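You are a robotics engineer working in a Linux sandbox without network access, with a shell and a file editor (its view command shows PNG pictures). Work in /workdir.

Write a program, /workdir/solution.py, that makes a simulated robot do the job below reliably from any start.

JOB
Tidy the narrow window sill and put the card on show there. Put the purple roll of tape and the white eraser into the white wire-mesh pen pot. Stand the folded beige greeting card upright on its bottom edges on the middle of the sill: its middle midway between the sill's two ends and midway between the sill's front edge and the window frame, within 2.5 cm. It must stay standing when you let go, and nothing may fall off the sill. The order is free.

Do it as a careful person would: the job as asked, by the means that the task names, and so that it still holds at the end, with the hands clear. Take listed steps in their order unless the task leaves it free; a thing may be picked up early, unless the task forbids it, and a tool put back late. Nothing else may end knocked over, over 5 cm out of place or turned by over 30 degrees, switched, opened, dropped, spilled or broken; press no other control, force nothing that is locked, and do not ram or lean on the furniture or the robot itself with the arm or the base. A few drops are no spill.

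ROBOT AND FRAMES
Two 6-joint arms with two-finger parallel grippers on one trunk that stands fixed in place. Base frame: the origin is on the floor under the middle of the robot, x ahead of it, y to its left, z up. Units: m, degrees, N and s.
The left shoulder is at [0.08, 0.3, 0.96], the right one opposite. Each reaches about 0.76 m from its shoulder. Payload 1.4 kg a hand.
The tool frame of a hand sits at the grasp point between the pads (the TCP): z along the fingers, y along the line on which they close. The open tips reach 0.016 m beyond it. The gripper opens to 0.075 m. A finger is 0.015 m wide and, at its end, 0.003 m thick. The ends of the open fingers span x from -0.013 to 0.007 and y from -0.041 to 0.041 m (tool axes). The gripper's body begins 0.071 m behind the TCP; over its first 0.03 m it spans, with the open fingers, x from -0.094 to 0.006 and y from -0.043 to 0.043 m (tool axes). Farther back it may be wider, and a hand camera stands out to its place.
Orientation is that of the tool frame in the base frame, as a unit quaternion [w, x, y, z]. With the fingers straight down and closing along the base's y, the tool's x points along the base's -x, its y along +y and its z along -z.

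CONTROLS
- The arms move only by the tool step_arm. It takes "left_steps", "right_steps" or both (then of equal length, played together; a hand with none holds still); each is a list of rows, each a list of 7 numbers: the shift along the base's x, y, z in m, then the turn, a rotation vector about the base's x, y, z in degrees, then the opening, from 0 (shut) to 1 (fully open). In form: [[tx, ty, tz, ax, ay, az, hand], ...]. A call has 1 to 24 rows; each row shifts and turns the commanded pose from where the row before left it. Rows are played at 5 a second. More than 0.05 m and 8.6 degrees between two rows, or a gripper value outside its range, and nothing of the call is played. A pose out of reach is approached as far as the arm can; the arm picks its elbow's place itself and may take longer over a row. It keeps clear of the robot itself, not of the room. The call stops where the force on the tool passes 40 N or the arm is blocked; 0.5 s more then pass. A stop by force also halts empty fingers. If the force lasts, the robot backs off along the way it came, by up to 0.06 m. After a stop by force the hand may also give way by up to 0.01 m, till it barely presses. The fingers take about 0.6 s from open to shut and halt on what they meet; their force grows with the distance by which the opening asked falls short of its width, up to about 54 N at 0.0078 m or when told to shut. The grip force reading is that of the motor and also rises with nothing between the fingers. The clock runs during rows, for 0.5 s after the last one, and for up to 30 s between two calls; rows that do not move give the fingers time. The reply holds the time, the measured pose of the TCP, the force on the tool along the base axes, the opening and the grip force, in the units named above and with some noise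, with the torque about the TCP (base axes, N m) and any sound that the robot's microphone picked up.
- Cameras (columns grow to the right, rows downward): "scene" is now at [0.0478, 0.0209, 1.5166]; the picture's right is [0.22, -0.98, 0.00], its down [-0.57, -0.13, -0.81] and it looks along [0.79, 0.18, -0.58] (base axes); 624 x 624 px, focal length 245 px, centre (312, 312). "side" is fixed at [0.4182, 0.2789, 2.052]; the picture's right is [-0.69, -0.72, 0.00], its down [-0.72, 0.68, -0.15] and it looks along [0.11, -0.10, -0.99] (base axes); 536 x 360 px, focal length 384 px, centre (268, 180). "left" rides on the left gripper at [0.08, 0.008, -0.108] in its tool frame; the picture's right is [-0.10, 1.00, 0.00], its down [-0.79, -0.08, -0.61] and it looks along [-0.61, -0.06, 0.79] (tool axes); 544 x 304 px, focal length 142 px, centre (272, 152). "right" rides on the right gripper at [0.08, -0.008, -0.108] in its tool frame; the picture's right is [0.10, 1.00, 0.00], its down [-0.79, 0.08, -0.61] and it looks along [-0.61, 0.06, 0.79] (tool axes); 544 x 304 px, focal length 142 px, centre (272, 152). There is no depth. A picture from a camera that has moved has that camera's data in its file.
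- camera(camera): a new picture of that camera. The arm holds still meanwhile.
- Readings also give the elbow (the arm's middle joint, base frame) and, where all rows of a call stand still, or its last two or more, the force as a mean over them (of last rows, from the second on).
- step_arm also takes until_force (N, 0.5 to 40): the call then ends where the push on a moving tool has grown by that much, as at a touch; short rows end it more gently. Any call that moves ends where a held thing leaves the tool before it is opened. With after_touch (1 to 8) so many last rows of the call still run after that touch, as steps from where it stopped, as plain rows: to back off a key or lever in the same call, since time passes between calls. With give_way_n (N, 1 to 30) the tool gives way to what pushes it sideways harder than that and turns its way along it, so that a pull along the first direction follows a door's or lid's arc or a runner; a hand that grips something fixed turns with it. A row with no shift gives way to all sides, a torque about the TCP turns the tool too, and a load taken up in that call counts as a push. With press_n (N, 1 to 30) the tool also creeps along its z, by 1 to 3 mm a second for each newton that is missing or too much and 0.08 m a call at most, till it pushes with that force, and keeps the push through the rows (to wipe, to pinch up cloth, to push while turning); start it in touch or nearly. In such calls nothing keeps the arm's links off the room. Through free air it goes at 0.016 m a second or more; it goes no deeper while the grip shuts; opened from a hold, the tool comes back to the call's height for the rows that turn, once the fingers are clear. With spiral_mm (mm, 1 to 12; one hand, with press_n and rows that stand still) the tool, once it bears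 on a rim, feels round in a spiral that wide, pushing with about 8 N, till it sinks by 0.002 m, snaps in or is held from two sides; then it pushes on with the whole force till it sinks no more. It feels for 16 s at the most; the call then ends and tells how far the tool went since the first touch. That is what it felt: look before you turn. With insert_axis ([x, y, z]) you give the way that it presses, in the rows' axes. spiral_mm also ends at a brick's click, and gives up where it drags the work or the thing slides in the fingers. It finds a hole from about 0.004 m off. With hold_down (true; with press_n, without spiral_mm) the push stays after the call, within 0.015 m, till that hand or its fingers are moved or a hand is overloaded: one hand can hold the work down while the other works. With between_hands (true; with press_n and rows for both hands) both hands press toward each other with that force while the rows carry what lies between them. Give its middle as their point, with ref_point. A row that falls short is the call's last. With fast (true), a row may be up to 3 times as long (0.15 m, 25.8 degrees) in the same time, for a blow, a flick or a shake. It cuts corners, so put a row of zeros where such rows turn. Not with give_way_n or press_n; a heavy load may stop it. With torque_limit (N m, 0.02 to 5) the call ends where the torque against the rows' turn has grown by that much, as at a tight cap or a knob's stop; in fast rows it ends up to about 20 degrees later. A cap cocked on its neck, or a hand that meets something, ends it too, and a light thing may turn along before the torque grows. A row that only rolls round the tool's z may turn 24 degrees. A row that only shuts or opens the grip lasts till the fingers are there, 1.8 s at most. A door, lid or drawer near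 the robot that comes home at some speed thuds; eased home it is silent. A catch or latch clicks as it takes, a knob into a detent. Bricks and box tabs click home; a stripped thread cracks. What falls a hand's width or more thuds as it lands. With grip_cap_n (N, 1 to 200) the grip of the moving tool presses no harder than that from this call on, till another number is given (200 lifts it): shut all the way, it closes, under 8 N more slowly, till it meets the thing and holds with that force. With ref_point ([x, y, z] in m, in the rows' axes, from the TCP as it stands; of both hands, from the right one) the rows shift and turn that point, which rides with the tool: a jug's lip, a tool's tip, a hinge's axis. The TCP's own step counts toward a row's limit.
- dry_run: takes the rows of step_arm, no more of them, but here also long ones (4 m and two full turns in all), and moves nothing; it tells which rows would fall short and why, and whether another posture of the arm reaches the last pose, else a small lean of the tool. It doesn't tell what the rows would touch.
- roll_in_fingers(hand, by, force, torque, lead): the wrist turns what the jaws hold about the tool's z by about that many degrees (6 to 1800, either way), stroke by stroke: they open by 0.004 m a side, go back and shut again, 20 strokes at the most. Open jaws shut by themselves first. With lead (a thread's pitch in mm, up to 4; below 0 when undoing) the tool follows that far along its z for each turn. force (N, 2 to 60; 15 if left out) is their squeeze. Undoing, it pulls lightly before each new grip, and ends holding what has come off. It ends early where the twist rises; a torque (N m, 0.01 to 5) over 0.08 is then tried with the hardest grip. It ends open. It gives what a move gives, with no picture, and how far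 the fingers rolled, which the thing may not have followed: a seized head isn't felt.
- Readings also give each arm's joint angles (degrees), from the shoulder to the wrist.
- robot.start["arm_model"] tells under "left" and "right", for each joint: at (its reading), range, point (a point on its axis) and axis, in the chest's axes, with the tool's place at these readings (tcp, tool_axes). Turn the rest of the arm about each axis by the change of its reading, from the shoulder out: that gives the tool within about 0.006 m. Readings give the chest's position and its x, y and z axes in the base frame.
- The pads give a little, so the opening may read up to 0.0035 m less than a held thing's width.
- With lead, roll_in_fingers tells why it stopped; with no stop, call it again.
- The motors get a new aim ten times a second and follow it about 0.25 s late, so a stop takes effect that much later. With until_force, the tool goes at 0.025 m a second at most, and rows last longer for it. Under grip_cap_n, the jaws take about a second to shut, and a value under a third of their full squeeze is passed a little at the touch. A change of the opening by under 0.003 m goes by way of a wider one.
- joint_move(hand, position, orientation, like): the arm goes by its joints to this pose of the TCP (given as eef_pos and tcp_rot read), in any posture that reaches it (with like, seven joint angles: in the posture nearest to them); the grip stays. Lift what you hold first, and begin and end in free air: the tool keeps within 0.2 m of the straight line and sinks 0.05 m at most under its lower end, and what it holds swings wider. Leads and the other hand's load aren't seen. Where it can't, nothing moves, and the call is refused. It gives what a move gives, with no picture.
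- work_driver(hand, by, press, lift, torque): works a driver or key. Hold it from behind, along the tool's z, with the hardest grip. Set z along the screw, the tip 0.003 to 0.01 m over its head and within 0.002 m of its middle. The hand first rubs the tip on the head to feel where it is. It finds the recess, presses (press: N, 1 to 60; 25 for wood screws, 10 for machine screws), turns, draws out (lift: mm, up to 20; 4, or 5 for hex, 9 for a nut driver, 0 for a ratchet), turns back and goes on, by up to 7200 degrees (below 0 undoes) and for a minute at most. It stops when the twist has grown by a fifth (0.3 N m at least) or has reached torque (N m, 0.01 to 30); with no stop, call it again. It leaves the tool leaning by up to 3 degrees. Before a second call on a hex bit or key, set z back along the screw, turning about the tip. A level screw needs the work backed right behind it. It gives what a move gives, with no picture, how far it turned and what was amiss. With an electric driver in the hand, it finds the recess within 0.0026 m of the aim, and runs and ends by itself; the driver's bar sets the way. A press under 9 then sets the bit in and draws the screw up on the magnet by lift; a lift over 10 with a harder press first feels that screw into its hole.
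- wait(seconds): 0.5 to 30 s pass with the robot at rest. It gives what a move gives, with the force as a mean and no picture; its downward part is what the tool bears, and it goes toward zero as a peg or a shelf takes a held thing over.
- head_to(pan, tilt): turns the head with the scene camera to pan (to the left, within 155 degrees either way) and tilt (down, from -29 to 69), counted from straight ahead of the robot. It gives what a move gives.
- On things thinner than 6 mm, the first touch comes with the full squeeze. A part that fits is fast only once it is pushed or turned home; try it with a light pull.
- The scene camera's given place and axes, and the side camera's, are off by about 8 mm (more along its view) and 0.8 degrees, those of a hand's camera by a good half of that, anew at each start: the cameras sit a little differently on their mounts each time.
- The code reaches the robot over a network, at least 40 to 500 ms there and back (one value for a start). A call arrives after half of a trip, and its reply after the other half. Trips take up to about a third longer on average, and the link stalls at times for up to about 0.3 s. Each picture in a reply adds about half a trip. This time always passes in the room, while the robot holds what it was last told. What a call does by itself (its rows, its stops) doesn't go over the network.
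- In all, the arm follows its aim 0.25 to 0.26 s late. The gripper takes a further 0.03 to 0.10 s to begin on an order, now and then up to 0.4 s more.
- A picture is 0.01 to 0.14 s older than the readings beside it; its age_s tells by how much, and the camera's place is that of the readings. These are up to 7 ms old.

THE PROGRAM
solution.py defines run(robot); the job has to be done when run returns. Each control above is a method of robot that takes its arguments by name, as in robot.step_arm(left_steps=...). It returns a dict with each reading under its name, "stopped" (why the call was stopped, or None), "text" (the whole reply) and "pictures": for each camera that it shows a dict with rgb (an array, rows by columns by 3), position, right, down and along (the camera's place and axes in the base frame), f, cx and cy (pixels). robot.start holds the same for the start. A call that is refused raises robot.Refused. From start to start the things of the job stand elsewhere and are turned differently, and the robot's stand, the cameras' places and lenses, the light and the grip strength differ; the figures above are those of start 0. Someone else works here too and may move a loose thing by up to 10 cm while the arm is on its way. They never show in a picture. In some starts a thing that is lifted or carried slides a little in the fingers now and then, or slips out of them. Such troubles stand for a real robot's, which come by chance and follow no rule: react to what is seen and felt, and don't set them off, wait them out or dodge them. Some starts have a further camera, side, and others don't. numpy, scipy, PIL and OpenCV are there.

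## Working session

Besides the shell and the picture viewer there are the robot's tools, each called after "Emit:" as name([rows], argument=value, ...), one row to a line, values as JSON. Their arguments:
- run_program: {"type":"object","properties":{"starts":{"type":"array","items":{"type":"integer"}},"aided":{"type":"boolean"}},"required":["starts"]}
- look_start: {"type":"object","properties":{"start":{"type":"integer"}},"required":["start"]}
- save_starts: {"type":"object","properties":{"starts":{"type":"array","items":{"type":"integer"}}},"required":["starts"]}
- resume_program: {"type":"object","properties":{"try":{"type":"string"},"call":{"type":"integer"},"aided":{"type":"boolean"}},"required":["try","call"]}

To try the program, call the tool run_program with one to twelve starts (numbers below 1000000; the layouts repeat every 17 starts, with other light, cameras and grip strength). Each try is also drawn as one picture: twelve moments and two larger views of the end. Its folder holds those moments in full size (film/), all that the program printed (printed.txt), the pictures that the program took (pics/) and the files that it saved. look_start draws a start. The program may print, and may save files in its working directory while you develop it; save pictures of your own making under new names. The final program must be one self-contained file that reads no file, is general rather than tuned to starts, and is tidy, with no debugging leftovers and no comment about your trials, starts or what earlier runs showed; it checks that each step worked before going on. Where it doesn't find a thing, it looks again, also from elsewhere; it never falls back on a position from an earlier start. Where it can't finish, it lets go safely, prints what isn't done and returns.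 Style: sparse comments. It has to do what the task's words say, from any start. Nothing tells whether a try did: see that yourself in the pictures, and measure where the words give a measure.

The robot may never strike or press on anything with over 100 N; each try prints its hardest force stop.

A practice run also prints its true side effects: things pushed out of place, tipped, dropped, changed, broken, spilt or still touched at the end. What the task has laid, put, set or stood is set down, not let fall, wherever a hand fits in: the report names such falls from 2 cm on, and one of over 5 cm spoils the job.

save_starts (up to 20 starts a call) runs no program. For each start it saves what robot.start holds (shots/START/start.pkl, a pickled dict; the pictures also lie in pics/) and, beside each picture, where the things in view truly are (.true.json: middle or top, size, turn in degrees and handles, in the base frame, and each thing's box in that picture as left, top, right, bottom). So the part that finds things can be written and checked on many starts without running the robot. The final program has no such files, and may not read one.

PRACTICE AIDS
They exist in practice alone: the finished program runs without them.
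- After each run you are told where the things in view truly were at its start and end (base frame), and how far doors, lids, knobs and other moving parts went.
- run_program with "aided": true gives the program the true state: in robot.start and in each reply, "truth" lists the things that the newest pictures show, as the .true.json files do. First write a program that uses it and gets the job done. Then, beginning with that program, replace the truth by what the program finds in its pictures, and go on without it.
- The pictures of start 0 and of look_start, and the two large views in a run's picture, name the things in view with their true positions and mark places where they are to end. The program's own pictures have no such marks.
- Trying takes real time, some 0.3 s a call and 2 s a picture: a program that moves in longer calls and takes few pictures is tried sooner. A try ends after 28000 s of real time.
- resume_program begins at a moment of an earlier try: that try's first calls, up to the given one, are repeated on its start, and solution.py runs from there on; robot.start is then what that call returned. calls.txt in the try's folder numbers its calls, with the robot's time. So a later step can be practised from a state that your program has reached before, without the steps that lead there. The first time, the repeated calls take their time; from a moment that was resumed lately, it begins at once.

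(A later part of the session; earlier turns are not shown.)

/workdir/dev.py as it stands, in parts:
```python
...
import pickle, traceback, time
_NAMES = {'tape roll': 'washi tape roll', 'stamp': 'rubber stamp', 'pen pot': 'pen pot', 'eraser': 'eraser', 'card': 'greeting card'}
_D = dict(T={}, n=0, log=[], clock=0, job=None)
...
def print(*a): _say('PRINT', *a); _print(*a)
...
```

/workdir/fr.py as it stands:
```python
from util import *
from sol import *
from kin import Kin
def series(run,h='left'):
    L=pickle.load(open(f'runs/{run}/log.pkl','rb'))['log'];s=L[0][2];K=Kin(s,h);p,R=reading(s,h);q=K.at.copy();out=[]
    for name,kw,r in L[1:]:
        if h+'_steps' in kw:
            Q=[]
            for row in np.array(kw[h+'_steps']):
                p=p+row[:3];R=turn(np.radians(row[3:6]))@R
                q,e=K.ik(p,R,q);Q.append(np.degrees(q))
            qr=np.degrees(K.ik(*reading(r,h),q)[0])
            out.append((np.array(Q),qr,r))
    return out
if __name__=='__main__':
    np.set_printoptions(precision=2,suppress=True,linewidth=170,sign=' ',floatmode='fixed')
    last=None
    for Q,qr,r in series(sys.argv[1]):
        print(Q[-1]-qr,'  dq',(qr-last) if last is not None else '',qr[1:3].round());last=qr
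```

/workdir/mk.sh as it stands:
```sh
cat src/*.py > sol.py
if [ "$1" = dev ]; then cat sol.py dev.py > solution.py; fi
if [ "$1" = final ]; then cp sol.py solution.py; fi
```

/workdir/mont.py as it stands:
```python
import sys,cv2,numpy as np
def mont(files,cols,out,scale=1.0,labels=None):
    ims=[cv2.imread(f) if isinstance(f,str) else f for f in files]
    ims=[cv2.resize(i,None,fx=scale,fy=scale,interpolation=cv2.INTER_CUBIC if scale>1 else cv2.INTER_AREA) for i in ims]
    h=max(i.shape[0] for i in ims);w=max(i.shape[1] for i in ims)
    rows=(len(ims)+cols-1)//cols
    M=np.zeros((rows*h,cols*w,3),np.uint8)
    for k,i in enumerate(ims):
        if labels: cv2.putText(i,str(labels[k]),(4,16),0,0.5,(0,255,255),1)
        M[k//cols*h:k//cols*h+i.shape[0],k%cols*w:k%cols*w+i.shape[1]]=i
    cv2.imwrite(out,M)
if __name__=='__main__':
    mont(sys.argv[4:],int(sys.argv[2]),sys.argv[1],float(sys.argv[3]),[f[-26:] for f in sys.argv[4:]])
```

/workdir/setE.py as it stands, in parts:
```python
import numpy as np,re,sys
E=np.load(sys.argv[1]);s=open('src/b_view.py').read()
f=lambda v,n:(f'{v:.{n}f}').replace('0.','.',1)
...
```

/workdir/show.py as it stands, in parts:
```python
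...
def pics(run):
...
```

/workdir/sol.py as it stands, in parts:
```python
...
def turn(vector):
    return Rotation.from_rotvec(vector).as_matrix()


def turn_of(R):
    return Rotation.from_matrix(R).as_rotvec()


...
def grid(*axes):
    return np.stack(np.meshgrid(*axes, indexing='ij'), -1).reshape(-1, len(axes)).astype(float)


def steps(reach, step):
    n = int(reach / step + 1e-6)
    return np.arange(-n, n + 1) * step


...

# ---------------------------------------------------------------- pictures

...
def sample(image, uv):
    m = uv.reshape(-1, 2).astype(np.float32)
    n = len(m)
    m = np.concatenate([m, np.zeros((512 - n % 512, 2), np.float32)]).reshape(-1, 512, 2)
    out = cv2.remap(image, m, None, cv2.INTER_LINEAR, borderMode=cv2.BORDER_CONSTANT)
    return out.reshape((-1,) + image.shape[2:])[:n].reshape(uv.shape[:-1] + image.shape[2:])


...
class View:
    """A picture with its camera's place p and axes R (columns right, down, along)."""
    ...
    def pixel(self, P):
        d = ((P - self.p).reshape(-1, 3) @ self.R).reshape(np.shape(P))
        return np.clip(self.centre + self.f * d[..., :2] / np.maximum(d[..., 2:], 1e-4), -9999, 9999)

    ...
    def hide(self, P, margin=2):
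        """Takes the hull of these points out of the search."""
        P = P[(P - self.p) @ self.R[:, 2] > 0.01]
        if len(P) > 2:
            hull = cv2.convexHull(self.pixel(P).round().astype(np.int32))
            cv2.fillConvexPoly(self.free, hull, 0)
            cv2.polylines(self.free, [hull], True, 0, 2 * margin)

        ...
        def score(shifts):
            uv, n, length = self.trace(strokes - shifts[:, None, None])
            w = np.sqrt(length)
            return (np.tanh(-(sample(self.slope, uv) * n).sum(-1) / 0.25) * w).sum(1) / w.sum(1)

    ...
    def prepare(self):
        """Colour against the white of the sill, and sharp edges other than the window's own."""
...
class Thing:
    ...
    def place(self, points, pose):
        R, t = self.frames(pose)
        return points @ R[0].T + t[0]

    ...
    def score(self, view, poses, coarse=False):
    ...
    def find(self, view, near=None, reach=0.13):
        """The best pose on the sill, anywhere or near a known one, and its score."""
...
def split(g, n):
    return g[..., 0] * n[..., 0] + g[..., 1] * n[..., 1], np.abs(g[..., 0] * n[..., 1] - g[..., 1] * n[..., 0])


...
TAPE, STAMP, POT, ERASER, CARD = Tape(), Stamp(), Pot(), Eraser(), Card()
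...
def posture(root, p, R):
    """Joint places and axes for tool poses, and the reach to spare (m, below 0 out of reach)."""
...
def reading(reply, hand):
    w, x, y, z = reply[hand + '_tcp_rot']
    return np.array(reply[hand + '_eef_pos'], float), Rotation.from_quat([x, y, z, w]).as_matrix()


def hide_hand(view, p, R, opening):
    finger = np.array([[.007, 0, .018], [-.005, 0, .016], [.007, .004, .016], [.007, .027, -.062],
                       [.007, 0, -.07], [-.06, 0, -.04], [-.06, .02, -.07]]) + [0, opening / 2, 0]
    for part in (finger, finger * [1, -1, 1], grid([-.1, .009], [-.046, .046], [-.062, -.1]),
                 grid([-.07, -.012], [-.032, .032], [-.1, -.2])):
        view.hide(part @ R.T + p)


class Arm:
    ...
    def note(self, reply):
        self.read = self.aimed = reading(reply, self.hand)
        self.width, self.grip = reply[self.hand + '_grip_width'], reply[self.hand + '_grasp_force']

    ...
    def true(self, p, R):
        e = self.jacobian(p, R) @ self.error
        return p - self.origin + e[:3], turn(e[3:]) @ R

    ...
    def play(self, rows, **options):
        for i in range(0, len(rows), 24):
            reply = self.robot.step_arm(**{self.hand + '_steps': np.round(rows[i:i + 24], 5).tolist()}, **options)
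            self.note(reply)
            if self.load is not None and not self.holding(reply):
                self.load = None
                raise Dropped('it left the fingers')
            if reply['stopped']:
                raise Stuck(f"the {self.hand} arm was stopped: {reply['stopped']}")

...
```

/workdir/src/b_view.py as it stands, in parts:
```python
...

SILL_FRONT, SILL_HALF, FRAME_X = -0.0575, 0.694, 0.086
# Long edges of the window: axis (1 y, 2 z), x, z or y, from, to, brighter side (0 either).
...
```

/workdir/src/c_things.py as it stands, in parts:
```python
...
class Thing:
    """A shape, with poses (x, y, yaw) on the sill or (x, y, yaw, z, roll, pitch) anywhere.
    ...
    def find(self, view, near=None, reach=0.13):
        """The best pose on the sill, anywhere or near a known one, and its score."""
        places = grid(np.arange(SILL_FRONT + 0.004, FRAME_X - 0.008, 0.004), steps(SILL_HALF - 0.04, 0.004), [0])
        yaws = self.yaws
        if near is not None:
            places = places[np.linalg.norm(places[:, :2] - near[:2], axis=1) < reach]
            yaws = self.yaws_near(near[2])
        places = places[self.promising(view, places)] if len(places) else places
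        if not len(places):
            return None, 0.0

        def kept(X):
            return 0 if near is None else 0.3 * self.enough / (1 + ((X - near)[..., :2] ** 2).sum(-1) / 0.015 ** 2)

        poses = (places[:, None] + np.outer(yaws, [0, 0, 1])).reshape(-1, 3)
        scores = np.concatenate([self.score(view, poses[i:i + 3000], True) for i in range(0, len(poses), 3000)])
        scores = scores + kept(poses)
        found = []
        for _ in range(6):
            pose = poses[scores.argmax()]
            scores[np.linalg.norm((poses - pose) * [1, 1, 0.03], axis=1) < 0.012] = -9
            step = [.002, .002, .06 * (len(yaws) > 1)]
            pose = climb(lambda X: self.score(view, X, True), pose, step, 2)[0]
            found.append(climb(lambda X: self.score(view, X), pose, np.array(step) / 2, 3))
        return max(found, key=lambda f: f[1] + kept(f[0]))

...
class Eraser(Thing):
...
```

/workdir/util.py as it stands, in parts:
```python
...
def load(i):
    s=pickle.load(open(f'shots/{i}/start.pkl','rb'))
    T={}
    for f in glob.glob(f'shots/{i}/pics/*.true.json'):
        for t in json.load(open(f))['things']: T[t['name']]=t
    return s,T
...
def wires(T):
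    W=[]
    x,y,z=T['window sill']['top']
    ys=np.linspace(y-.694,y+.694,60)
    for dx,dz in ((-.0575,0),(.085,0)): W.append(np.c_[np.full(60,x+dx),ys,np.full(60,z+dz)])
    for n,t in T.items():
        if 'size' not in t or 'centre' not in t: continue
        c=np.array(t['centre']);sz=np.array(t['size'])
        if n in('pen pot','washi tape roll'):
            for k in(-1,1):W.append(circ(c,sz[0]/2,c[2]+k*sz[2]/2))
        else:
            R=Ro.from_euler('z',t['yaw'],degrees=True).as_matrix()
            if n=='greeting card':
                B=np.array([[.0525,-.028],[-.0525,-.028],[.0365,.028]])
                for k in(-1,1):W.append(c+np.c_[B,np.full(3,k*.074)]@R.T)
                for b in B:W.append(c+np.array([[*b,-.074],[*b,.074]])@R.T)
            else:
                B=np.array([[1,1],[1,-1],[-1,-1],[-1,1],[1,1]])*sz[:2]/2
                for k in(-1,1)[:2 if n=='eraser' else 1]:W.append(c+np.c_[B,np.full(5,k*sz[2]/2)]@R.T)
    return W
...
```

```bash
cd /workdir && cat > t2.py <<'E'
from fr import *
np.set_printoptions(precision=2,suppress=True,linewidth=170,sign=' ',floatmode='fixed')
A={}
for s in (0,2,4,5,6,7,8,9,11,14,15):
    S=series(f'006_start{s}');rows=[];last=None
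    for Q,qr,r in S:
        if last is not None: rows.append((Q,qr,last,r))
        last=qr
    A[s]=rows
pickle.dump(A,open('/tmp/fr.pkl','wb'))
import matplotlib
E
python t2.py 2>&1 | tail -1; cat > t3.py <<'E'
from util import *
np.set_printoptions(precision=2,suppress=True,linewidth=170,sign=' ',floatmode='fixed')
A=pickle.load(open('/tmp/fr.pkl','rb'))
for s,rows in A.items():
    out=[]
    for j in range(6):
        X=[];Y=[]
        for Q,qr,last,r in rows:
            d=qr[j]-last[j]
            seg=np.diff(np.r_[Q[:,j]])
            mono=len(seg)==0 or (seg*np.sign(d)>=-0.02).all()
            if abs(d)>0.15 and mono: X.append([1,np.sign(d)]);Y.append(Q[-1,j]-qr[j])
        X=np.array(X);Y=np.array(Y);c=np.linalg.lstsq(X,Y,rcond=None)[0]
        out.append(f'{c[0]:5.2f} {c[1]:4.2f} ({np.std(Y-X@c):.2f})')
    print('%2d'%s,' | '.join(out))
for Q,qr,last,r in A[8][5:45]: print(Q[-1]-qr,' dq',qr-last,len(Q), (Q[-1]-Q[-2])[1:4] if len(Q)>1 else '')
E
python t3.py
```

```text
ModuleNotFoundError: No module named 'matplotlib'
 0 -0.04 0.14 (0.28) | -0.11 0.66 (0.80) | -0.07 0.69 (1.54) | -0.06 0.52 (0.84) | -0.04 0.20 (0.26) | -0.07 0.18 (0.44)
 2 -0.08 0.13 (0.17) |  0.03 0.83 (0.57) | -1.05 0.59 (1.40) |  0.89 0.59 (1.10) | -0.01 0.34 (0.20) |  0.02 0.23 (0.20)
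 4  0.12 0.20 (0.16) |  0.01 0.51 (0.33) | -0.14 0.41 (0.30) | -0.02 0.31 (0.29) |  0.10 0.25 (0.18) |  0.10 0.21 (0.20)
 5  0.11 0.16 (0.17) |  0.26 0.25 (0.84) | -0.67 0.46 (1.33) |  0.24 0.15 (0.85) |  0.17 0.29 (0.25) |  0.01 0.23 (0.28)
 6 -0.06 0.20 (0.19) | -0.16 0.61 (0.49) |  0.11 0.35 (0.74) | -0.17 0.21 (0.46) |  0.07 0.30 (0.24) | -0.08 0.18 (0.19)
 7 -0.51 -0.89 (0.78) | -0.07 0.55 (0.24) | -0.04 0.24 (0.58) | -0.05 0.34 (0.29) | -0.59 -0.04 (0.81) | -0.55 -0.34 (0.57)
 8 -0.07 0.13 (0.19) | -0.12 0.58 (0.49) | -0.27 0.23 (0.50) |  0.09 0.31 (0.47) | -0.05 0.21 (0.21) | -0.15 0.19 (0.19)
 9 -0.06 0.17 (0.19) | -0.10 0.46 (0.67) | -0.20 0.29 (0.78) | -0.21 0.12 (0.61) | -0.03 0.22 (0.18) |  0.04 0.25 (0.19)
11  0.03 0.08 (0.31) |  0.03 0.57 (0.51) | -0.44 0.42 (0.92) |  0.17 0.41 (0.55) |  0.12 0.24 (0.31) |  0.01 0.14 (0.39)
14  0.01 0.26 (0.17) |  0.14 0.83 (0.37) | -0.31 0.56 (0.72) |  0.14 0.40 (0.60) |  0.02 0.32 (0.22) |  0.09 0.26 (0.17)
15 -0.14 0.26 (0.17) | -0.00 0.61 (0.43) | -0.12 0.35 (0.64) | -0.19 0.29 (0.48) | -0.22 0.27 (0.24) |  0.00 0.19 (0.24)
[-0.24  0.63  0.44 -0.49 -0.35 -0.68]  dq [-0.17 -0.11  5.06 -7.61  0.19 -0.06] 4 [ 0.55  1.16 -1.88]
[-0.07  0.61  0.08 -0.27 -0.02 -0.40]  dq [-0.40  2.13  0.22 -0.22 -0.80 -0.72] 1 
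[ 0.01  0.47 -0.13 -0.21  0.16 -0.16]  dq [ 0.08  0.06 -0.03  0.12  0.14  0.05] 1 
[ 0.05  0.52 -0.57  0.10  0.35 -0.05]  dq [ 0.03 -0.19  0.21 -0.24 -0.00  0.13] 1 
[-0.06  0.54  0.33 -0.60 -0.01  0.01]  dq [ 0.16  0.07 -0.03 -0.33  0.54  0.05] 2 [ 0.04  0.44 -0.52]
[ 0.04  0.41 -0.19 -0.09  0.04 -0.06]  dq [-0.09  0.14  0.51 -0.51 -0.05  0.07] 5 [ 0.00  0.00  0.00]
[ 0.06  0.53 -0.96  0.72  0.03 -0.01]  dq [-0.03 -0.15 -1.90  1.90  0.02 -0.05] 3 [-0.02 -0.81  0.87]
[-0.01  0.62 -0.45  0.02 -0.13  0.02]  dq [-44.53   4.41 -24.18   0.28 -34.47 -27.95] 24 [ 0.00  0.00  0.00]
[ 0.28  0.33  0.32 -0.32  0.13  0.16]  dq [ 1.15  6.76 -8.12  0.85  0.93  0.74] 2 [ 3.41 -4.06  0.47]
[ 0.33 -0.05 -0.47 -0.30  0.16  0.34]  dq [ 0.05  0.10  2.40 -1.25 -0.15  0.10] 1 
[ 0.18 -0.40 -0.06 -0.57  0.07  0.28]  dq [ 0.21 -0.02 -1.22  0.29  0.11  0.24] 1 
[-0.23 -0.19 -1.43  0.47 -0.32 -0.26]  dq [-1.06 -2.75  6.50 -4.11 -0.50 -0.81] 3 [-2.07  4.26 -2.50]
[-0.12 -0.02 -1.24  0.53 -0.26 -0.16]  dq [-0.51  0.07 -1.62  1.01 -0.44 -0.65] 1 
[-0.08  0.15 -0.69  0.04 -0.15 -0.25]  dq [ 0.07 -0.06 -0.27  0.52 -0.03  0.17] 1 
[-0.05  0.28 -0.06 -0.22 -0.01 -0.29]  dq [ 0.00  0.03 -0.07 -0.24 -0.03 -0.04] 1 
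[-0.12  0.27 -0.46  0.02 -0.11 -0.26]  dq [ 0.11  0.18  0.98 -0.47  0.23 -0.07] 1 
[-0.09 -1.21  0.56 -1.05 -0.12 -0.23]  dq [-0.10 -0.25  5.32 -3.72 -0.08  0.00] 3 [-0.49  1.95 -1.52]
[-0.08 -0.92  0.55 -0.96 -0.14 -0.16]  dq [ 0.01 -1.61  0.75 -1.05  0.00 -0.04] 1 
[-0.12 -0.97  0.08 -0.54 -0.12 -0.06]  dq [ 0.06  0.19  0.70 -0.42 -0.03 -0.04] 1 
[-0.10 -0.80 -0.23 -0.35 -0.26 -0.10]  dq [-0.02 -0.17  0.31 -0.18  0.13  0.04] 4 [ 0.00  0.00  0.00]
[-0.13  1.38 -1.60  0.90 -0.26  0.02]  dq [ -0.02   1.16 -11.10   7.79   0.02  -0.01] 3 [ 1.49 -4.89  3.37]
[ 0.02  0.59 -0.26  0.37  0.07 -0.25]  dq [ 24.57   3.10   2.57  24.70  -4.83 -26.71] 12 [ 1.79 -1.85  2.68]
[-0.22  0.41 -0.46  0.45 -0.40 -0.49]  dq [ -2.69   8.22  -9.29  10.96  -5.96 -17.25] 5 [ 3.23 -4.23  4.45]
[-0.33 -0.17 -0.16  0.32 -0.78 -0.23]  dq [-0.20  0.35 -0.39  0.20 -0.30 -0.52] 1 
[-0.28 -0.50  0.42 -0.20 -0.29  0.10]  dq [-0.16 -0.26 -0.26  0.38 -0.87 -0.05] 1 
[ 0.05 -0.40 -0.02  0.29 -0.36 -0.10]  dq [ 0.80 -1.01 -0.03 -5.11 -2.80  6.19] 3 [-0.41 -1.41 -3.95]
[ 0.05 -0.23 -0.70  0.70 -0.35 -0.35]  dq [ 0.33 -0.02  0.11  0.19 -0.10 -0.02] 1 
[ 0.08 -0.89 -0.05 -0.11  0.09 -0.11]  dq [  1.34  -1.69  12.08 -10.68   0.17   1.12] 4 [-0.13  2.32 -2.40]
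[ 0.13 -1.07  0.17 -0.60  0.37  0.22]  dq [-0.01 -0.20 -0.11 -0.05  0.14 -0.09] 1 
[ 0.12 -1.03  0.52 -0.60  0.31  0.18]  dq [ 0.06 -0.62  1.95 -2.17  0.35  0.36] 2 [-0.09  0.77 -0.79]
[ 0.13 -0.58  0.07 -0.27  0.25  0.15]  dq [-0.02 -0.45  0.44 -0.34  0.06  0.03] 5 [ 0.00  0.00  0.00]
[ 0.14  0.46  0.11 -0.01  0.25  0.16]  dq [-0.01 -0.23 -4.24  3.12  0.00 -0.00] 2 [ 0.27 -1.43  1.26]
[-0.42  0.70 -1.14  0.71 -0.73 -0.63]  dq [-15.44 -19.55  26.41 -37.57  21.31  43.07] 24 [ 1.67 -4.05  2.68]
[-0.19 -0.88 -0.41 -0.59 -0.43 -0.32]  dq [ -8.87  14.18 -25.53  15.35  -7.54  -5.37] 7 [-2.48  7.96 -5.47]
[-0.28 -0.43 -0.38 -0.26 -0.31 -0.19]  dq [-0.10 -1.15 -1.57 -0.56 -0.40 -0.61] 1 
[-0.24 -0.28 -0.09 -0.04 -0.20 -0.17]  dq [-0.12  0.02  0.18 -0.04  0.05  0.08] 1 
[-0.21 -0.11 -0.32 -0.24 -0.14 -0.13]  dq [-0.00  0.04  0.43  0.45  0.04 -0.01] 1 
[-0.19 -0.17 -1.06  0.22 -0.18 -0.40]  dq [ 0.18 -0.41  2.71 -2.14  0.47 -0.00] 3 [-0.21  1.49 -1.36]
[ 0.03 -0.32 -0.42 -0.05  0.06 -0.24]  dq [-0.21  0.15 -1.50  0.77 -0.28 -0.43] 1 
[ 0.09 -0.48  0.07 -0.27  0.13 -0.11]  dq [ 0.15 -0.02  0.20 -0.05  0.17  0.02] 1 
```

```bash
cd /workdir && cat > t4.py <<'E'
from util import *
from sol import *
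from scipy.optimize import minimize
np.set_printoptions(precision=2,suppress=True,linewidth=170,sign=' ',floatmode='fixed')
def jac(base,p,R):
    pl,ax,_=posture(base,p,R);return np.r_[np.cross(ax,p-pl).T,ax.T]
def dq(J,d):
    W=np.r_[1,1,1,.2,.2,.2];A=J*W[:,None]
    return np.linalg.solve(A.T@A+1e-5*np.eye(6),A.T@(d*W))
runs={}
for s in (0,2,4,5,6,8,9,11,14,15):
    L=pickle.load(open(f'runs/006_start{s}/log.pkl','rb'))['log'];st=L[0][2];base=np.array(st['chest position'])+[.06,.3,0]
    p,R=reading(st,'left');M=[]
    for name,kw,r in L[1:]:
        if 'left_steps' in kw:
            q,S=p,R;D=[]
            for row in np.array(kw['left_steps']):
                d=np.r_[row[:3],np.radians(row[3:6])]
                D.append(dq(jac(base,q+d[:3]/2,turn(d[3:]/2)@S),d));q=q+d[:3];S=turn(d[3:])@S
            p,R=reading(r,'left');miss=np.r_[p-q,turn_of(R@S.T)];J=jac(base,p,R)
            M.append((np.array(D),J,miss,dq(J,miss)))
    runs[s]=M
def sim(b,M,fb=1):
    l=np.zeros(6);E=[]
    for D,J,miss,mq in M:
        n=l.copy()
        for d in D: n=np.clip(n+d,-b,b)
        E.append((miss+J@(n-l))[:3])
        l=np.clip(n*(1-fb)+fb*(l-mq),-b,b)
    return np.array(E)
def rms(b,fb,ss=runs): 
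    return np.concatenate([sim(np.radians(np.abs(b)),runs[s],fb) for s in ss])*1000
E=rms(np.zeros(6),0);print('none',E.std(0),np.abs(E).max(0),np.percentile(np.abs(E),95,axis=0))
for fb in (0,1):
    r=minimize(lambda b:(rms(b,fb)**2).mean(),[.2,.7,.7,.4,.3,.3],method='Powell',options=dict(maxfev=250))
    E=rms(r.x,fb);print(fb,r.x,E.std(0),np.abs(E).max(0),np.percentile(np.abs(E),95,axis=0))
    for s in runs:
        k=min(np.arange(.5,1.8,.1),key=lambda k:(rms(r.x*k,fb,[s])**2).mean());print(s,'%.1f'%k,rms(r.x*k,fb,[s]).std(0),end=';')
    print()
E
python t4.py
```

```text
none [ 1.56  1.60  5.00] [  7.97   6.39  23.21] [  3.31   3.72  10.62]
0 [ 0.17  0.59 -0.23  0.19  0.24 -0.01] [ 1.40  1.10  3.08] [  5.74   4.90  14.62] [ 3.16  2.30  6.45]
0 1.3 [ 1.02  0.83  2.67];2 1.1 [ 1.35  1.13  2.93];4 0.8 [ 1.90  1.56  1.63];5 0.5 [ 1.34  1.25  3.67];6 1.2 [ 1.20  1.10  2.57];8 1.1 [ 0.88  0.98  3.47];9 0.9 [ 1.27  1.18  3.21];11 1.3 [ 1.14  1.09  3.23];14 1.0 [ 1.27  1.06  3.18];15 1.1 [ 1.02  0.90  2.08];
1 [ 0.18  0.74  0.38 -0.27 -0.31  0.02] [ 1.63  1.17  3.31] [  7.47   5.25  15.46] [ 3.69  2.48  6.85]
0 0.9 [ 0.99  0.89  3.19];2 1.1 [ 1.42  0.98  3.04];4 0.7 [ 2.18  2.00  2.21];5 0.7 [ 1.41  1.24  3.60];6 1.0 [ 1.40  1.08  3.47];8 1.1 [ 0.98  0.97  3.12];9 0.9 [ 1.41  1.17  3.44];11 1.0 [ 1.23  1.15  3.66];14 1.1 [ 1.24  1.23  3.62];15 1.1 [ 1.05  0.90  2.55];
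```

```bash
cd /workdir && cat > t5.py <<'E'
from util import *
from sol import *
from scipy.optimize import least_squares
np.set_printoptions(precision=2,suppress=True,linewidth=170,sign=' ',floatmode='fixed')
def jac(base,p,R):
    pl,ax,_=posture(base,p,R);return np.r_[np.cross(ax,p-pl).T,ax.T]
def dq(J,d):
    W=np.r_[1,1,1,.2,.2,.2];A=J*W[:,None]
    return np.linalg.solve(A.T@A+1e-5*np.eye(6),A.T@(d*W))
runs={}
for s in (0,2,4,5,6,8,9,11,14,15):
    L=pickle.load(open(f'runs/006_start{s}/log.pkl','rb'))['log'];st=L[0][2];base=np.array(st['chest position'])+[.06,.3,0]
    p,R=reading(st,'left');M=[];t=0
    for name,kw,r in L[1:]:
        if 'left_steps' in kw:
            q,S=p,R;D=[]
            for row in np.array(kw['left_steps']):
                d=np.r_[row[:3],np.radians(row[3:6])]
                D.append(dq(jac(base,q+d[:3]/2,turn(d[3:]/2)@S),d));q=q+d[:3];S=turn(d[3:])@S
            p,R=reading(r,'left');miss=np.r_[p-q,turn_of(R@S.T)];J=jac(base,p,R)
            M.append((np.array(D),J,miss,dq(J,miss),r['clock']-t,r['left_force'],r['left_torque'],r['left_joint angles']));t=r['clock']
    runs[s]=M
pickle.dump(runs,open('/tmp/fr2.pkl','wb'))
def sim(x,M):
    b=np.radians(np.abs(x[:6]));l=np.zeros(6);E=[]
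    for D,J,miss,mq,dt,*_ in M:
        n=l*np.exp(-max(dt-.2*len(D)-.5,0)*x[6])
        for d in D: n=np.clip(n*np.exp(-.2*x[6])+d,-b,b)
        n=n+x[7]*D[-1]
        E.append((miss+J@(n-l))*[1,1,1,.2,.2,.2])
        l=np.clip(n*(1-x[8])+x[8]*(l-mq),-b*x[9],b*x[9])
    return np.array(E)*1000
f=lambda x,ss=runs:np.concatenate([sim(x,runs[s]) for s in ss])
r=least_squares(lambda x:f(x).ravel(),[.2,.7,.5,.3,.3,.2,.2,0,.5,2],loss='soft_l1',f_scale=2,diff_step=1e-2,max_nfev=25)
E=f(r.x);print(r.x,E.std(0),np.abs(E).max(0),np.percentile(np.abs(E),95,axis=0))
for (D,J,miss,mq,dt,F,Tq,Jn),e in list(zip(runs[8],sim(r.x,runs[8])))[15:50]:
    print(len(D),'%.1f'%dt,np.degrees(D.sum(0))[1:4],np.degrees(-mq)[1:4],'miss z %.1f res %.1f'%(miss[2]*1000,e[2]),F[2],Jn[3])
E
python t5.py
```

```text
[ 0.18  0.65  0.32  0.32  0.29  0.24 -0.07 -0.00  0.37  1.29] [ 1.52  1.06  2.87  0.78  1.48  0.59] [  7.53   5.39  14.34   5.03   6.83   2.05] [ 3.39  2.19  5.94  1.56  3.20  1.19]
1 0.8 [-0.28  1.60 -1.22] [-0.43 -0.70 -0.02] miss z -9.5 res -6.8 1.3 41.9
1 0.9 [-0.40 -0.76  0.00] [-0.37  0.45 -0.28] miss z -1.5 res 4.7 -0.5 40.9
3 2.0 [-2.52  5.06 -3.01] [ 0.17 -1.30  1.01] miss z -4.8 res -2.6 5.4 47.0
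1 0.9 [ 0.19 -1.34  1.03] [ 0.10  0.30  0.02] miss z 3.3 res 0.9 -5.2 45.6
1 0.8 [ 0.11  0.30  0.02] [ 0.18  0.55 -0.49] miss z 4.2 res 1.0 -4.3 45.2
1 0.9 [ 0.18  0.53 -0.48] [ 0.15  0.61 -0.25] miss z 5.3 res 3.7 1.5 45.2
1 0.8 [ 0.16  0.59 -0.24] [-0.02 -0.38  0.22] miss z -2.4 res -3.2 -4.1 46.1
3 1.3 [-1.64  6.17 -4.69] [-1.47  0.99 -1.05] miss z -10.9 res -3.5 3.3 51.5
1 0.8 [-1.42  0.91 -1.01] [ 0.16  0.21  0.01] miss z 3.2 res 1.6 2.2 52.1
1 0.9 [ 0.16  0.20  0.02] [-0.01 -0.52  0.44] miss z -2.6 res -3.4 0.1 53.1
4 1.6 [ 0.00  0.00  0.00] [ 0.17 -0.31  0.18] miss z -0.1 res 0.3 -2.4 53.2
3 1.3 [  2.99 -11.84   8.73] [ 1.78 -0.65  0.94] miss z 16.2 res 5.4 -5.5 42.2
12 3.2 [  2.34   3.68  24.30] [-0.82  1.26 -0.48] miss z -0.7 res 0.3 0.7 44.7
5 2.6 [ 7.90 -9.20 10.91] [-0.25 -0.05  0.05] miss z -3.1 res -2.7 -3.9 35.6
1 0.9 [-0.25 -0.06  0.05] [-0.60  0.34 -0.15] miss z -4.0 res -1.8 2.8 35.5
1 0.8 [-0.60  0.33 -0.15] [-0.35  0.61 -0.54] miss z 0.1 res 3.6 1.4 35.0
3 2.6 [-0.87 -0.58 -4.51] [ 0.13 -0.53  0.59] miss z -1.0 res 5.3 4.4 35.0
1 0.9 [ 0.15 -0.56  0.60] [ 0.15 -0.64  0.39] miss z -1.6 res -2.9 4.0 35.0
4 1.4 [ -2.00  12.05 -11.13] [-0.41  0.17 -0.57] miss z -3.1 res -4.5 1.7 46.9
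1 0.8 [-0.40  0.15 -0.56] [-0.22  0.27 -0.52] miss z -0.9 res -2.2 -0.8 47.0
2 1.1 [-0.55  2.24 -2.15] [ 0.08  0.29  0.02] miss z 2.3 res 1.3 1.2 48.9
5 3.0 [ 0.00  0.00  0.00] [ 0.46 -0.46  0.34] miss z 2.0 res 2.4 0.0 49.2
2 1.1 [ 0.78 -4.14  3.35] [ 0.98  0.12  0.23] miss z 10.1 res 5.2 -2.9 45.0
24 6.0 [-18.97  24.59 -36.55] [ 0.46 -1.56  0.84] miss z -5.0 res -6.1 -3.1 71.3
7 2.0 [ 11.92 -23.41  13.26] [-2.22  1.98 -1.97] miss z -14.1 res -3.3 3.9 45.5
1 0.9 [-0.91 -1.19 -0.36] [ 0.21  0.42  0.20] miss z 5.8 res 8.9 -0.3 44.3
1 0.9 [ 0.22  0.40  0.20] [ 0.21  0.20  0.25] miss z 4.4 res 0.2 5.1 44.5
1 0.8 [ 0.22  0.19  0.25] [ 0.17 -0.23 -0.21] miss z -0.6 res -3.5 -6.2 45.0
3 2.1 [-0.43  1.88 -1.64] [-0.07 -0.74  0.46] miss z -4.7 res -0.3 5.1 47.3
1 0.8 [-0.05 -0.77  0.47] [-0.18  0.70 -0.28] miss z 2.5 res 4.5 -3.6 46.1
1 0.9 [-0.18  0.69 -0.28] [-0.16  0.49 -0.23] miss z 1.3 res 0.4 3.0 46.2
5 1.6 [-2.12  9.10 -6.86] [-0.68  0.60 -0.77] miss z -4.8 res -4.3 1.8 55.1
1 0.9 [-0.67  0.58 -0.76] [ 0.14 -0.78  0.68] miss z -2.4 res -4.0 -0.5 56.2
4 1.6 [ 0.00  0.00  0.00] [ 0.18 -0.14  0.40] miss z 2.1 res 1.9 1.5 56.4
3 1.3 [  3.46 -14.09  10.65] [ 1.37 -0.33  0.82] miss z 14.0 res 3.2 -6.7 42.6
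```

```bash
cd /workdir && cat > t1.py <<'E'
from show import *
ims=[]
def crop(run,n,s=5,h=45):
    V=pics(run)[n];t=V.T['eraser'];c=np.array(t['centre'])-V.T['window sill']['top']
    u,v=V.pixel(c).astype(int);im=cv2.copyMakeBorder(V.rgb,h,h,h,h,0)[v:v+2*h,u:u+2*h,::-1]
    return cv2.resize(im,None,fx=4,fy=4,interpolation=cv2.INTER_CUBIC)
L=[('006_start4',n) for n in (4,7,9,11)]+[('006_start3',n) for n in list(pics('006_start3'))[:14] if n in (4,7,40,44,51,48)]
print(list(pics('006_start3')))
L+=[('006_start6',n) for n in (4,10,39)]
mont([crop(*a) for a in L],4,'v/a.png',1,[f'{a[0][4:]}:{a[1]}' for a in L])
E
python t1.py; grep "find eraser\|look" runs/006_start3/trace.txt | grep -B1 eraser | cut -c1-120 | grep -v "^--"
```

```text
[4, 7, 9, 11, 13, 18, 30, 40, 44, 48, 51, 62]
[4 5]   find eraser (42 166)(-47) 0.45  err(-2 -1)(-6)
[30 46] look left (36 283 142)(0 59)(41) eye z 126
[30 46]   find eraser (42 170)(-41) 0.24 LOW err(-2 4)(0)
[40 61] look left (41 169 68)(-41 40)(40) eye z 95
[40 61]   find eraser (42 169)(-44) 0.29 LOW err(-2 2)(-3)
[44 68]   find eraser (41 166)(-47) 0.46  err(-3 -1)(-6)
[48 79] look left (42 171 67)(-35 40)(40) eye z 94
[48 79]   find eraser (44 168)(-42) 0.33  err(0 1)(-1)
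[51 82] look left (35 172 61)(-31 40)(40) eye z 87
[51 82]   find eraser (44 168)(-44) 0.31 LOW err(-0 1)(-3)
```

View /workdir/v/a.png

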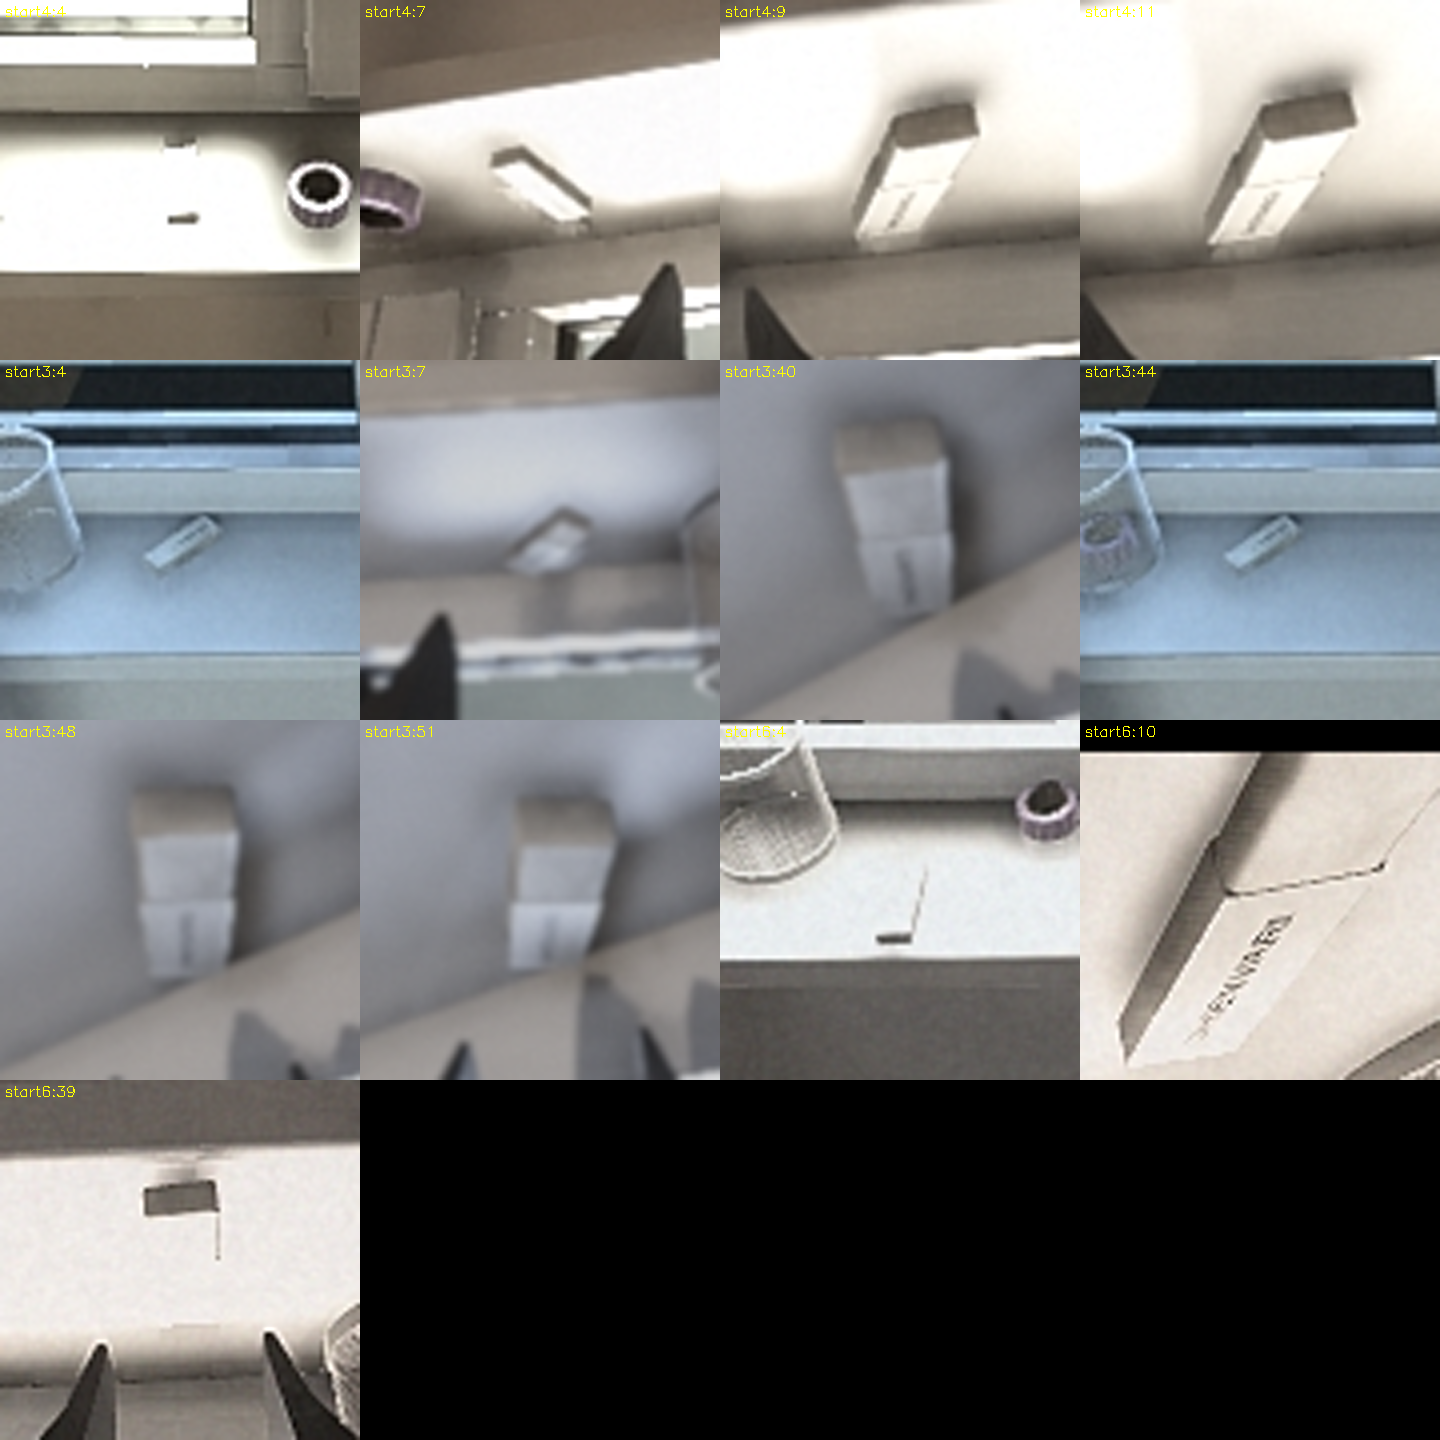

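```bash
cd /workdir && cat > ds.py <<'E'
# dataset of located views with the truth
from util import *
import sol
from sol import *
NAMES={TAPE:'washi tape roll',STAMP:'rubber stamp',POT:'pen pot',ERASER:'eraser',CARD:'greeting card'}
def truth(T,top):
    out={}
    for th,n in NAMES.items():
        if n in T:
            t=T[n];c=np.array(t['centre'])-top
            if abs(c[2]-th.height/2)<.004 or th is STAMP:
                out[th]=np.r_[c[:2],np.radians(t['yaw']-90) if th is CARD else np.radians(t['yaw']) if th is ERASER else 0]
    if POT in out:
        for th in (TAPE,ERASER):
            if th in out and np.linalg.norm((out[th]-out[POT])[:2])<.035: del out[th]
    return out
def views(pattern):
    for f in sorted(glob.glob(f'runs/{pattern}/log.pkl')):
        D=pickle.load(open(f,'rb'));T={}
        if 'truth' not in D['log'][0][2]: continue
        for n,(name,kw,r) in enumerate(D['log']):
            now={t['name']:t for t in r.get('truth',[])};T={**T,**now}
            if name=='camera' and n in D['views']:
                d=D['views'][n];V=View(r['pictures'][kw['camera']]);V.p,V.R=d['p'],d['R'];V.cam=kw['camera'];V.tag=f"{f[5:-8].replace('start','')}:{n}"
                if V.cam!='scene':
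                    last=[x[2] for x in D['log'][:n] if x[0] in('step_arm','start')][-1]
                    pic=r['pictures'][V.cam];p,R=reading(last,V.cam);R0=View(pic).R
                    R2=V.R@R0.T@R;p2=V.p-R2@((np.array(pic['position'])-p)@R)
                    hide_hand(V,p2,R2,last[V.cam+'_grip_width'])
                    if last[V.cam+'_grasp_force']>5: V.hide(grid([-.03,.035],[-.02,.02],[-.01,.035])@R2.T+p2)
                V.prepare();V.true=truth({k:v for k,v in T.items() if k in now or k=='rubber stamp'},np.array(T['window sill']['top']))
                V.all=truth(T,np.array(T['window sill']['top']))
                yield V
def judge(V,th):
    free=V.free.copy()
    for o,x in V.all.items():
        if o is not th and (th is not POT or o in(CARD,STAMP)): V.hide(o.place(o.hull,x))
    good=None
    if th in V.true:
        x=V.true[th];H=th.place(th.hull,x);vis=sample(V.free,V.pixel(H)).mean()
        if vis>.7 and (V.cam=='scene' or np.linalg.norm(H.mean(0)-V.p)<.33):
            y,s=th.find(V,x,.007)
            if y is not None:
                d=y-x;good=(th.score(V,y[None])[0],np.r_[d[:2]*1000,np.degrees((d[2]+np.pi/2)%np.pi-np.pi/2)])
    if th in V.all:
        H=th.place(th.hull,V.all[th]);V.hide(H,3)
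    y,s=th.find(V);V.free=free
    return good,(s,y)
def report(VS,th):
    G=[];B=[]
    for V in VS:
        g,b=judge(V,th)
        if g:G.append((g[0],V.tag,V.cam[0],g[1].round(),round(V.p[2]*1000)))
        if b[1] is not None:B.append((b[0],V.tag,V.cam[0],(b[1][:2]*1000).round(),round(np.linalg.norm(b[1][:2]-V.p[:2])*1000)))
    G.sort(key=lambda g:g[0]);B.sort(key=lambda b:-b[0])
    print(th.name,len(G),'true pct',np.percentile([g[0] for g in G],[0,5,25,50]).round(2),'false pct',np.percentile([g[0] for g in B],[50,75,95,100]).round(2),'err',np.percentile(np.abs([g[3] for g in G]),[50,95,100],axis=0).T.tolist())
    return G,B
def lst(G,B,n=8):
    for g in G[:n]:print('  T %.2f'%g[0],*g[1:])
    for g in B[:n]:print('  F %.2f'%g[0],*g[1:])
E
cat > t1.py <<'E'
from ds import *
import time
VS=[V for V in views('00[56]*') if not(V.tag.startswith(('006_4:','006_7:')) and int(V.tag.split(':')[1])>30)]
print(len(VS));t=time.time()
for th in (ERASER,POT): lst(*report(VS,th),10);print(time.time()-t)
E
python t1.py
```

```text
150
eraser 75 true pct [0.21 0.31 0.45 0.56] false pct [0.24 0.33 0.49 0.6 ] err [[1.0, 4.0, 6.0], [1.0, 4.0, 10.0], [1.0, 6.0, 18.0]]
  T 0.21 006_15:4 s [2. 1. 1.] 570
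  T 0.23 006_11:4 s [2. 2. 5.] 559
  T 0.29 006_3:40 l [-1.  2. -2.] 95
  T 0.30 006_15:7 l [-1. -1.  3.] 200
  T 0.31 006_3:51 l [-0.  1. -3.] 87
  T 0.31 005_1:12 l [  2.  -4. -18.] 60
  T 0.32 006_15:33 l [-6.  2.  6.] 92
  T 0.33 006_15:27 l [-0. -1.  4.] 203
  T 0.33 006_3:48 l [ 0.  1. -1.] 94
  T 0.39 006_4:30 s [-0.  1.  1.] 562
  F 0.60 006_5:58 l [  39. -693.] 811
  F 0.60 006_15:53 l [  38. -687.] 740
  F 0.56 006_2:57 l [  32. -665.] 575
  F 0.55 006_8:67 l [  57. -677.] 643
  F 0.53 006_6:67 l [  35. -680.] 719
  F 0.50 006_6:62 l [  34. -698.] 761
  F 0.50 006_8:74 l [  57. -683.] 649
  F 0.50 006_8:86 l [  54. -669.] 631
  F 0.49 006_2:53 l [  54. -670.] 595
  F 0.49 006_2:32 l [  33. -671.] 816
176.83458971977234
pen pot 53 true pct [0.23 0.27 0.34 0.4 ] false pct [0.14 0.15 0.18 0.22] err [[1.0, 3.0, 5.0], [1.0, 3.3999999999999986, 5.0], [0.0, 0.0, 0.0]]
  T 0.23 006_6:10 l [3. 1. 0.] 97
  T 0.26 006_9:9 l [1. 0. 0.] 101
  T 0.26 006_7:12 l [-1. -4.  0.] 96
  T 0.27 006_9:17 l [ 3. -0.  0.] 97
  T 0.29 006_14:4 s [-3. -0.  0.] 554
  T 0.29 005_1:32 l [-1.  1.  0.] 96
  T 0.31 006_6:13 l [2. 2. 0.] 110
  T 0.31 006_9:12 l [ 1. -1.  0.] 111
  T 0.31 006_7:30 l [-3.  3.  0.] 100
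  T 0.32 006_14:40 l [-5.  2.  0.] 181
  F 0.22 006_0:42 l [ 41. 521.] 219
  F 0.22 006_3:18 l [  60. -142.] 231
  F 0.20 006_9:4 s [ 53. 276.] 653
  F 0.19 006_0:40 l [ 48. 521.] 232
  F 0.19 006_9:7 l [ 53. 273.] 306
  F 0.19 006_11:31 l [ 28. 424.] 320
  F 0.19 006_8:67 l [  49. -117.] 175
  F 0.19 006_2:22 l [  9. 401.] 151
  F 0.18 005_1:7 l [ 52. 130.] 316
  F 0.18 006_8:7 l [ 37. 168.] 277
204.94532942771912
```

```bash
cd /workdir && python - <<'E'
import re
s=open('src/c_things.py').read()
s=s.replace("""        places = grid(np.arange(SILL_FRONT + 0.004, FRAME_X - 0.008, 0.004), steps(SILL_HALF - 0.04, 0.004), [0])
        yaws = self.yaws
""","""        places = grid(np.arange(SILL_FRONT + 0.004, FRAME_X - 0.008, 0.004), steps(REVEAL_Y - 0.035, 0.004), [0])
        places = places[np.abs(places[:, 1] - view.p[1]) < 0.13 + 1.1 * view.p[2]]
        yaws = self.yaws
""")
open('src/c_things.py','w').write(s)
s=open('src/b_view.py').read()
s=s.replace("SILL_FRONT, SILL_HALF, FRAME_X = -0.0575, 0.694, 0.086","SILL_FRONT, SILL_HALF, FRAME_X, REVEAL_Y = -0.0575, 0.694, 0.086, 0.665")
open('src/b_view.py','w').write(s)
E
sh mk.sh; cat > t1.py <<'E'
from ds import *
VS=[V for V in views('00[56]*') if not(V.tag.startswith(('006_4:','006_7:')) and int(V.tag.split(':')[1])>30)]
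VS=[V for V in VS if V.cam=='scene' or V.p[1]>-.05 or V.tag.startswith('006_3')]
for V in VS:
    ys=steps(.6,.004);P=grid(np.arange(-.04,.07,.005),ys,[0]);P=P[np.abs(P[:,1]-V.p[1])<.13+1.1*V.p[2]];uv=V.pixel(P);ok=sample(V.free,uv)>.9
    V.noise=np.percentile(np.linalg.norm(sample(V.sharp[0],uv[ok]),axis=1),60)
    g=np.linalg.norm(V.sharp[0],axis=2);V.strong=np.percentile(g,97)
if len(sys.argv)<2:
  for V in VS[::7]:print(V.tag,V.cam,'%.4f %.3f'%(V.noise,V.strong),end='; ')
k=float(sys.argv[1]) if len(sys.argv)>1 else 0
fit=Thing.fit
def f(s,view,*a):
    s.softness=np.clip(k*view.strong,.012,.06) if k>.1 else k or .04;return fit(s,view,*a)
Eraser.fit=f
print();lst(*report([V for V in VS if V.cam!='scene'],ERASER),6)
lst(*report([V for V in VS if V.cam=='scene'],ERASER),4)
E
python t1.py > /tmp/o1 & python t1.py 0.3 > /tmp/o2; wait; cat /tmp/o1 /tmp/o2
```

```text
005_1:4 scene 0.0096 0.132; 005_1:44 left 0.0065 0.191; 006_0:14 left 0.0048 0.169; 006_0:54 left 0.0055 0.200; 006_11:31 left 0.0073 0.197; 006_14:4 scene 0.0087 0.149; 006_14:76 left 0.0060 0.185; 006_15:21 left 0.0101 0.206; 006_15:69 scene 0.0105 0.138; 006_2:34 left 0.0035 0.192; 006_3:13 left 0.0059 0.098; 006_3:62 left 0.0025 0.116; 006_4:30 scene 0.0185 0.157; 006_5:35 left 0.0039 0.188; 006_6:10 left 0.0096 0.228; 006_6:62 left 0.0117 0.214; 006_7:19 left 0.0052 0.230; 006_8:24 left 0.0047 0.238; 006_8:80 left 0.0067 0.192; 006_9:17 left 0.0070 0.168; 006_9:89 scene 0.0090 0.187; 
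eraser 58 true pct [0.29 0.31 0.46 0.56] false pct [0.19 0.23 0.3  0.35] err [[1.0, 2.299999999999997, 6.0], [1.0, 4.0, 4.0], [1.0, 6.0, 18.0]]
  T 0.29 006_3:40 l [-1.  2. -2.] 95
  T 0.30 006_15:7 l [-1. -1.  3.] 200
  T 0.31 006_3:51 l [-0.  1. -3.] 87
  T 0.31 005_1:12 l [  2.  -4. -18.] 60
  T 0.32 006_15:33 l [-6.  2.  6.] 92
  T 0.33 006_15:27 l [-0. -1.  4.] 203
  F 0.35 006_11:34 l [  80. -110.] 321
  F 0.33 006_4:26 l [ 76. 631.] 246
  F 0.33 006_7:10 l [ 82. 139.] 248
  F 0.31 006_8:12 l [ 79. 193.] 277
  F 0.31 006_11:56 l [ 82. -61.] 264
  F 0.30 006_4:7 l [ 81. 614.] 494
eraser 15 true pct [0.21 0.23 0.4  0.59] false pct [0.28 0.3  0.36 0.37] err [[1.0, 3.299999999999999, 4.0], [1.0, 4.3999999999999915, 10.0], [1.0, 6.299999999999999, 7.0]]
  T 0.21 006_15:4 s [2. 1. 1.] 570
  T 0.23 006_11:4 s [2. 2. 5.] 559
  T 0.39 006_4:30 s [-0.  1.  1.] 562
  T 0.39 006_4:4 s [0. 1. 1.] 562
  F 0.37 006_2:78 s [ -56. -628.] 718
  F 0.37 006_4:30 s [-56. 623.] 736
  F 0.36 006_4:4 s [-55. 622.] 735
  F 0.36 006_5:74 s [-57. 621.] 844

eraser 58 true pct [0.29 0.3  0.41 0.5 ] false pct [0.16 0.2  0.25 0.33] err [[1.0, 3.1499999999999986, 5.0], [1.0, 4.0, 6.0], [1.5, 5.149999999999999, 22.0]]
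  T 0.29 006_15:7 l [-1. -0.  3.] 200
  T 0.30 006_15:33 l [5. 2. 9.] 92
  T 0.30 005_1:12 l [  3.  -6. -22.] 60
  T 0.30 006_15:27 l [-0. -1.  4.] 203
  T 0.32 006_3:40 l [-1.  2. -2.] 95
  T 0.35 006_3:51 l [-0.  1. -3.] 87
  F 0.33 006_4:26 l [ 76. 631.] 246
  F 0.29 006_11:34 l [  80. -110.] 321
  F 0.29 006_3:18 l [  72. -138.] 243
  F 0.27 006_3:11 l [  77. -108.] 277
  F 0.27 006_7:10 l [ 82. 138.] 248
  F 0.27 006_15:33 l [-50. 302.] 66
eraser 15 true pct [0.21 0.22 0.39 0.57] false pct [0.27 0.29 0.36 0.37] err [[1.0, 3.299999999999999, 4.0], [1.0, 4.3999999999999915, 10.0], [1.0, 6.299999999999999, 7.0]]
  T 0.21 006_15:4 s [2. 1. 1.] 570
  T 0.22 006_11:4 s [1. 2. 5.] 559
  T 0.37 006_4:30 s [-0.  1.  1.] 562
  T 0.38 006_4:4 s [0. 1. 1.] 562
  F 0.37 006_2:78 s [ -56. -628.] 718
  F 0.36 006_2:4 s [ -55. -623.] 714
  F 0.35 006_5:74 s [-56. 624.] 847
  F 0.35 006_4:30 s [-56. 623.] 736
```

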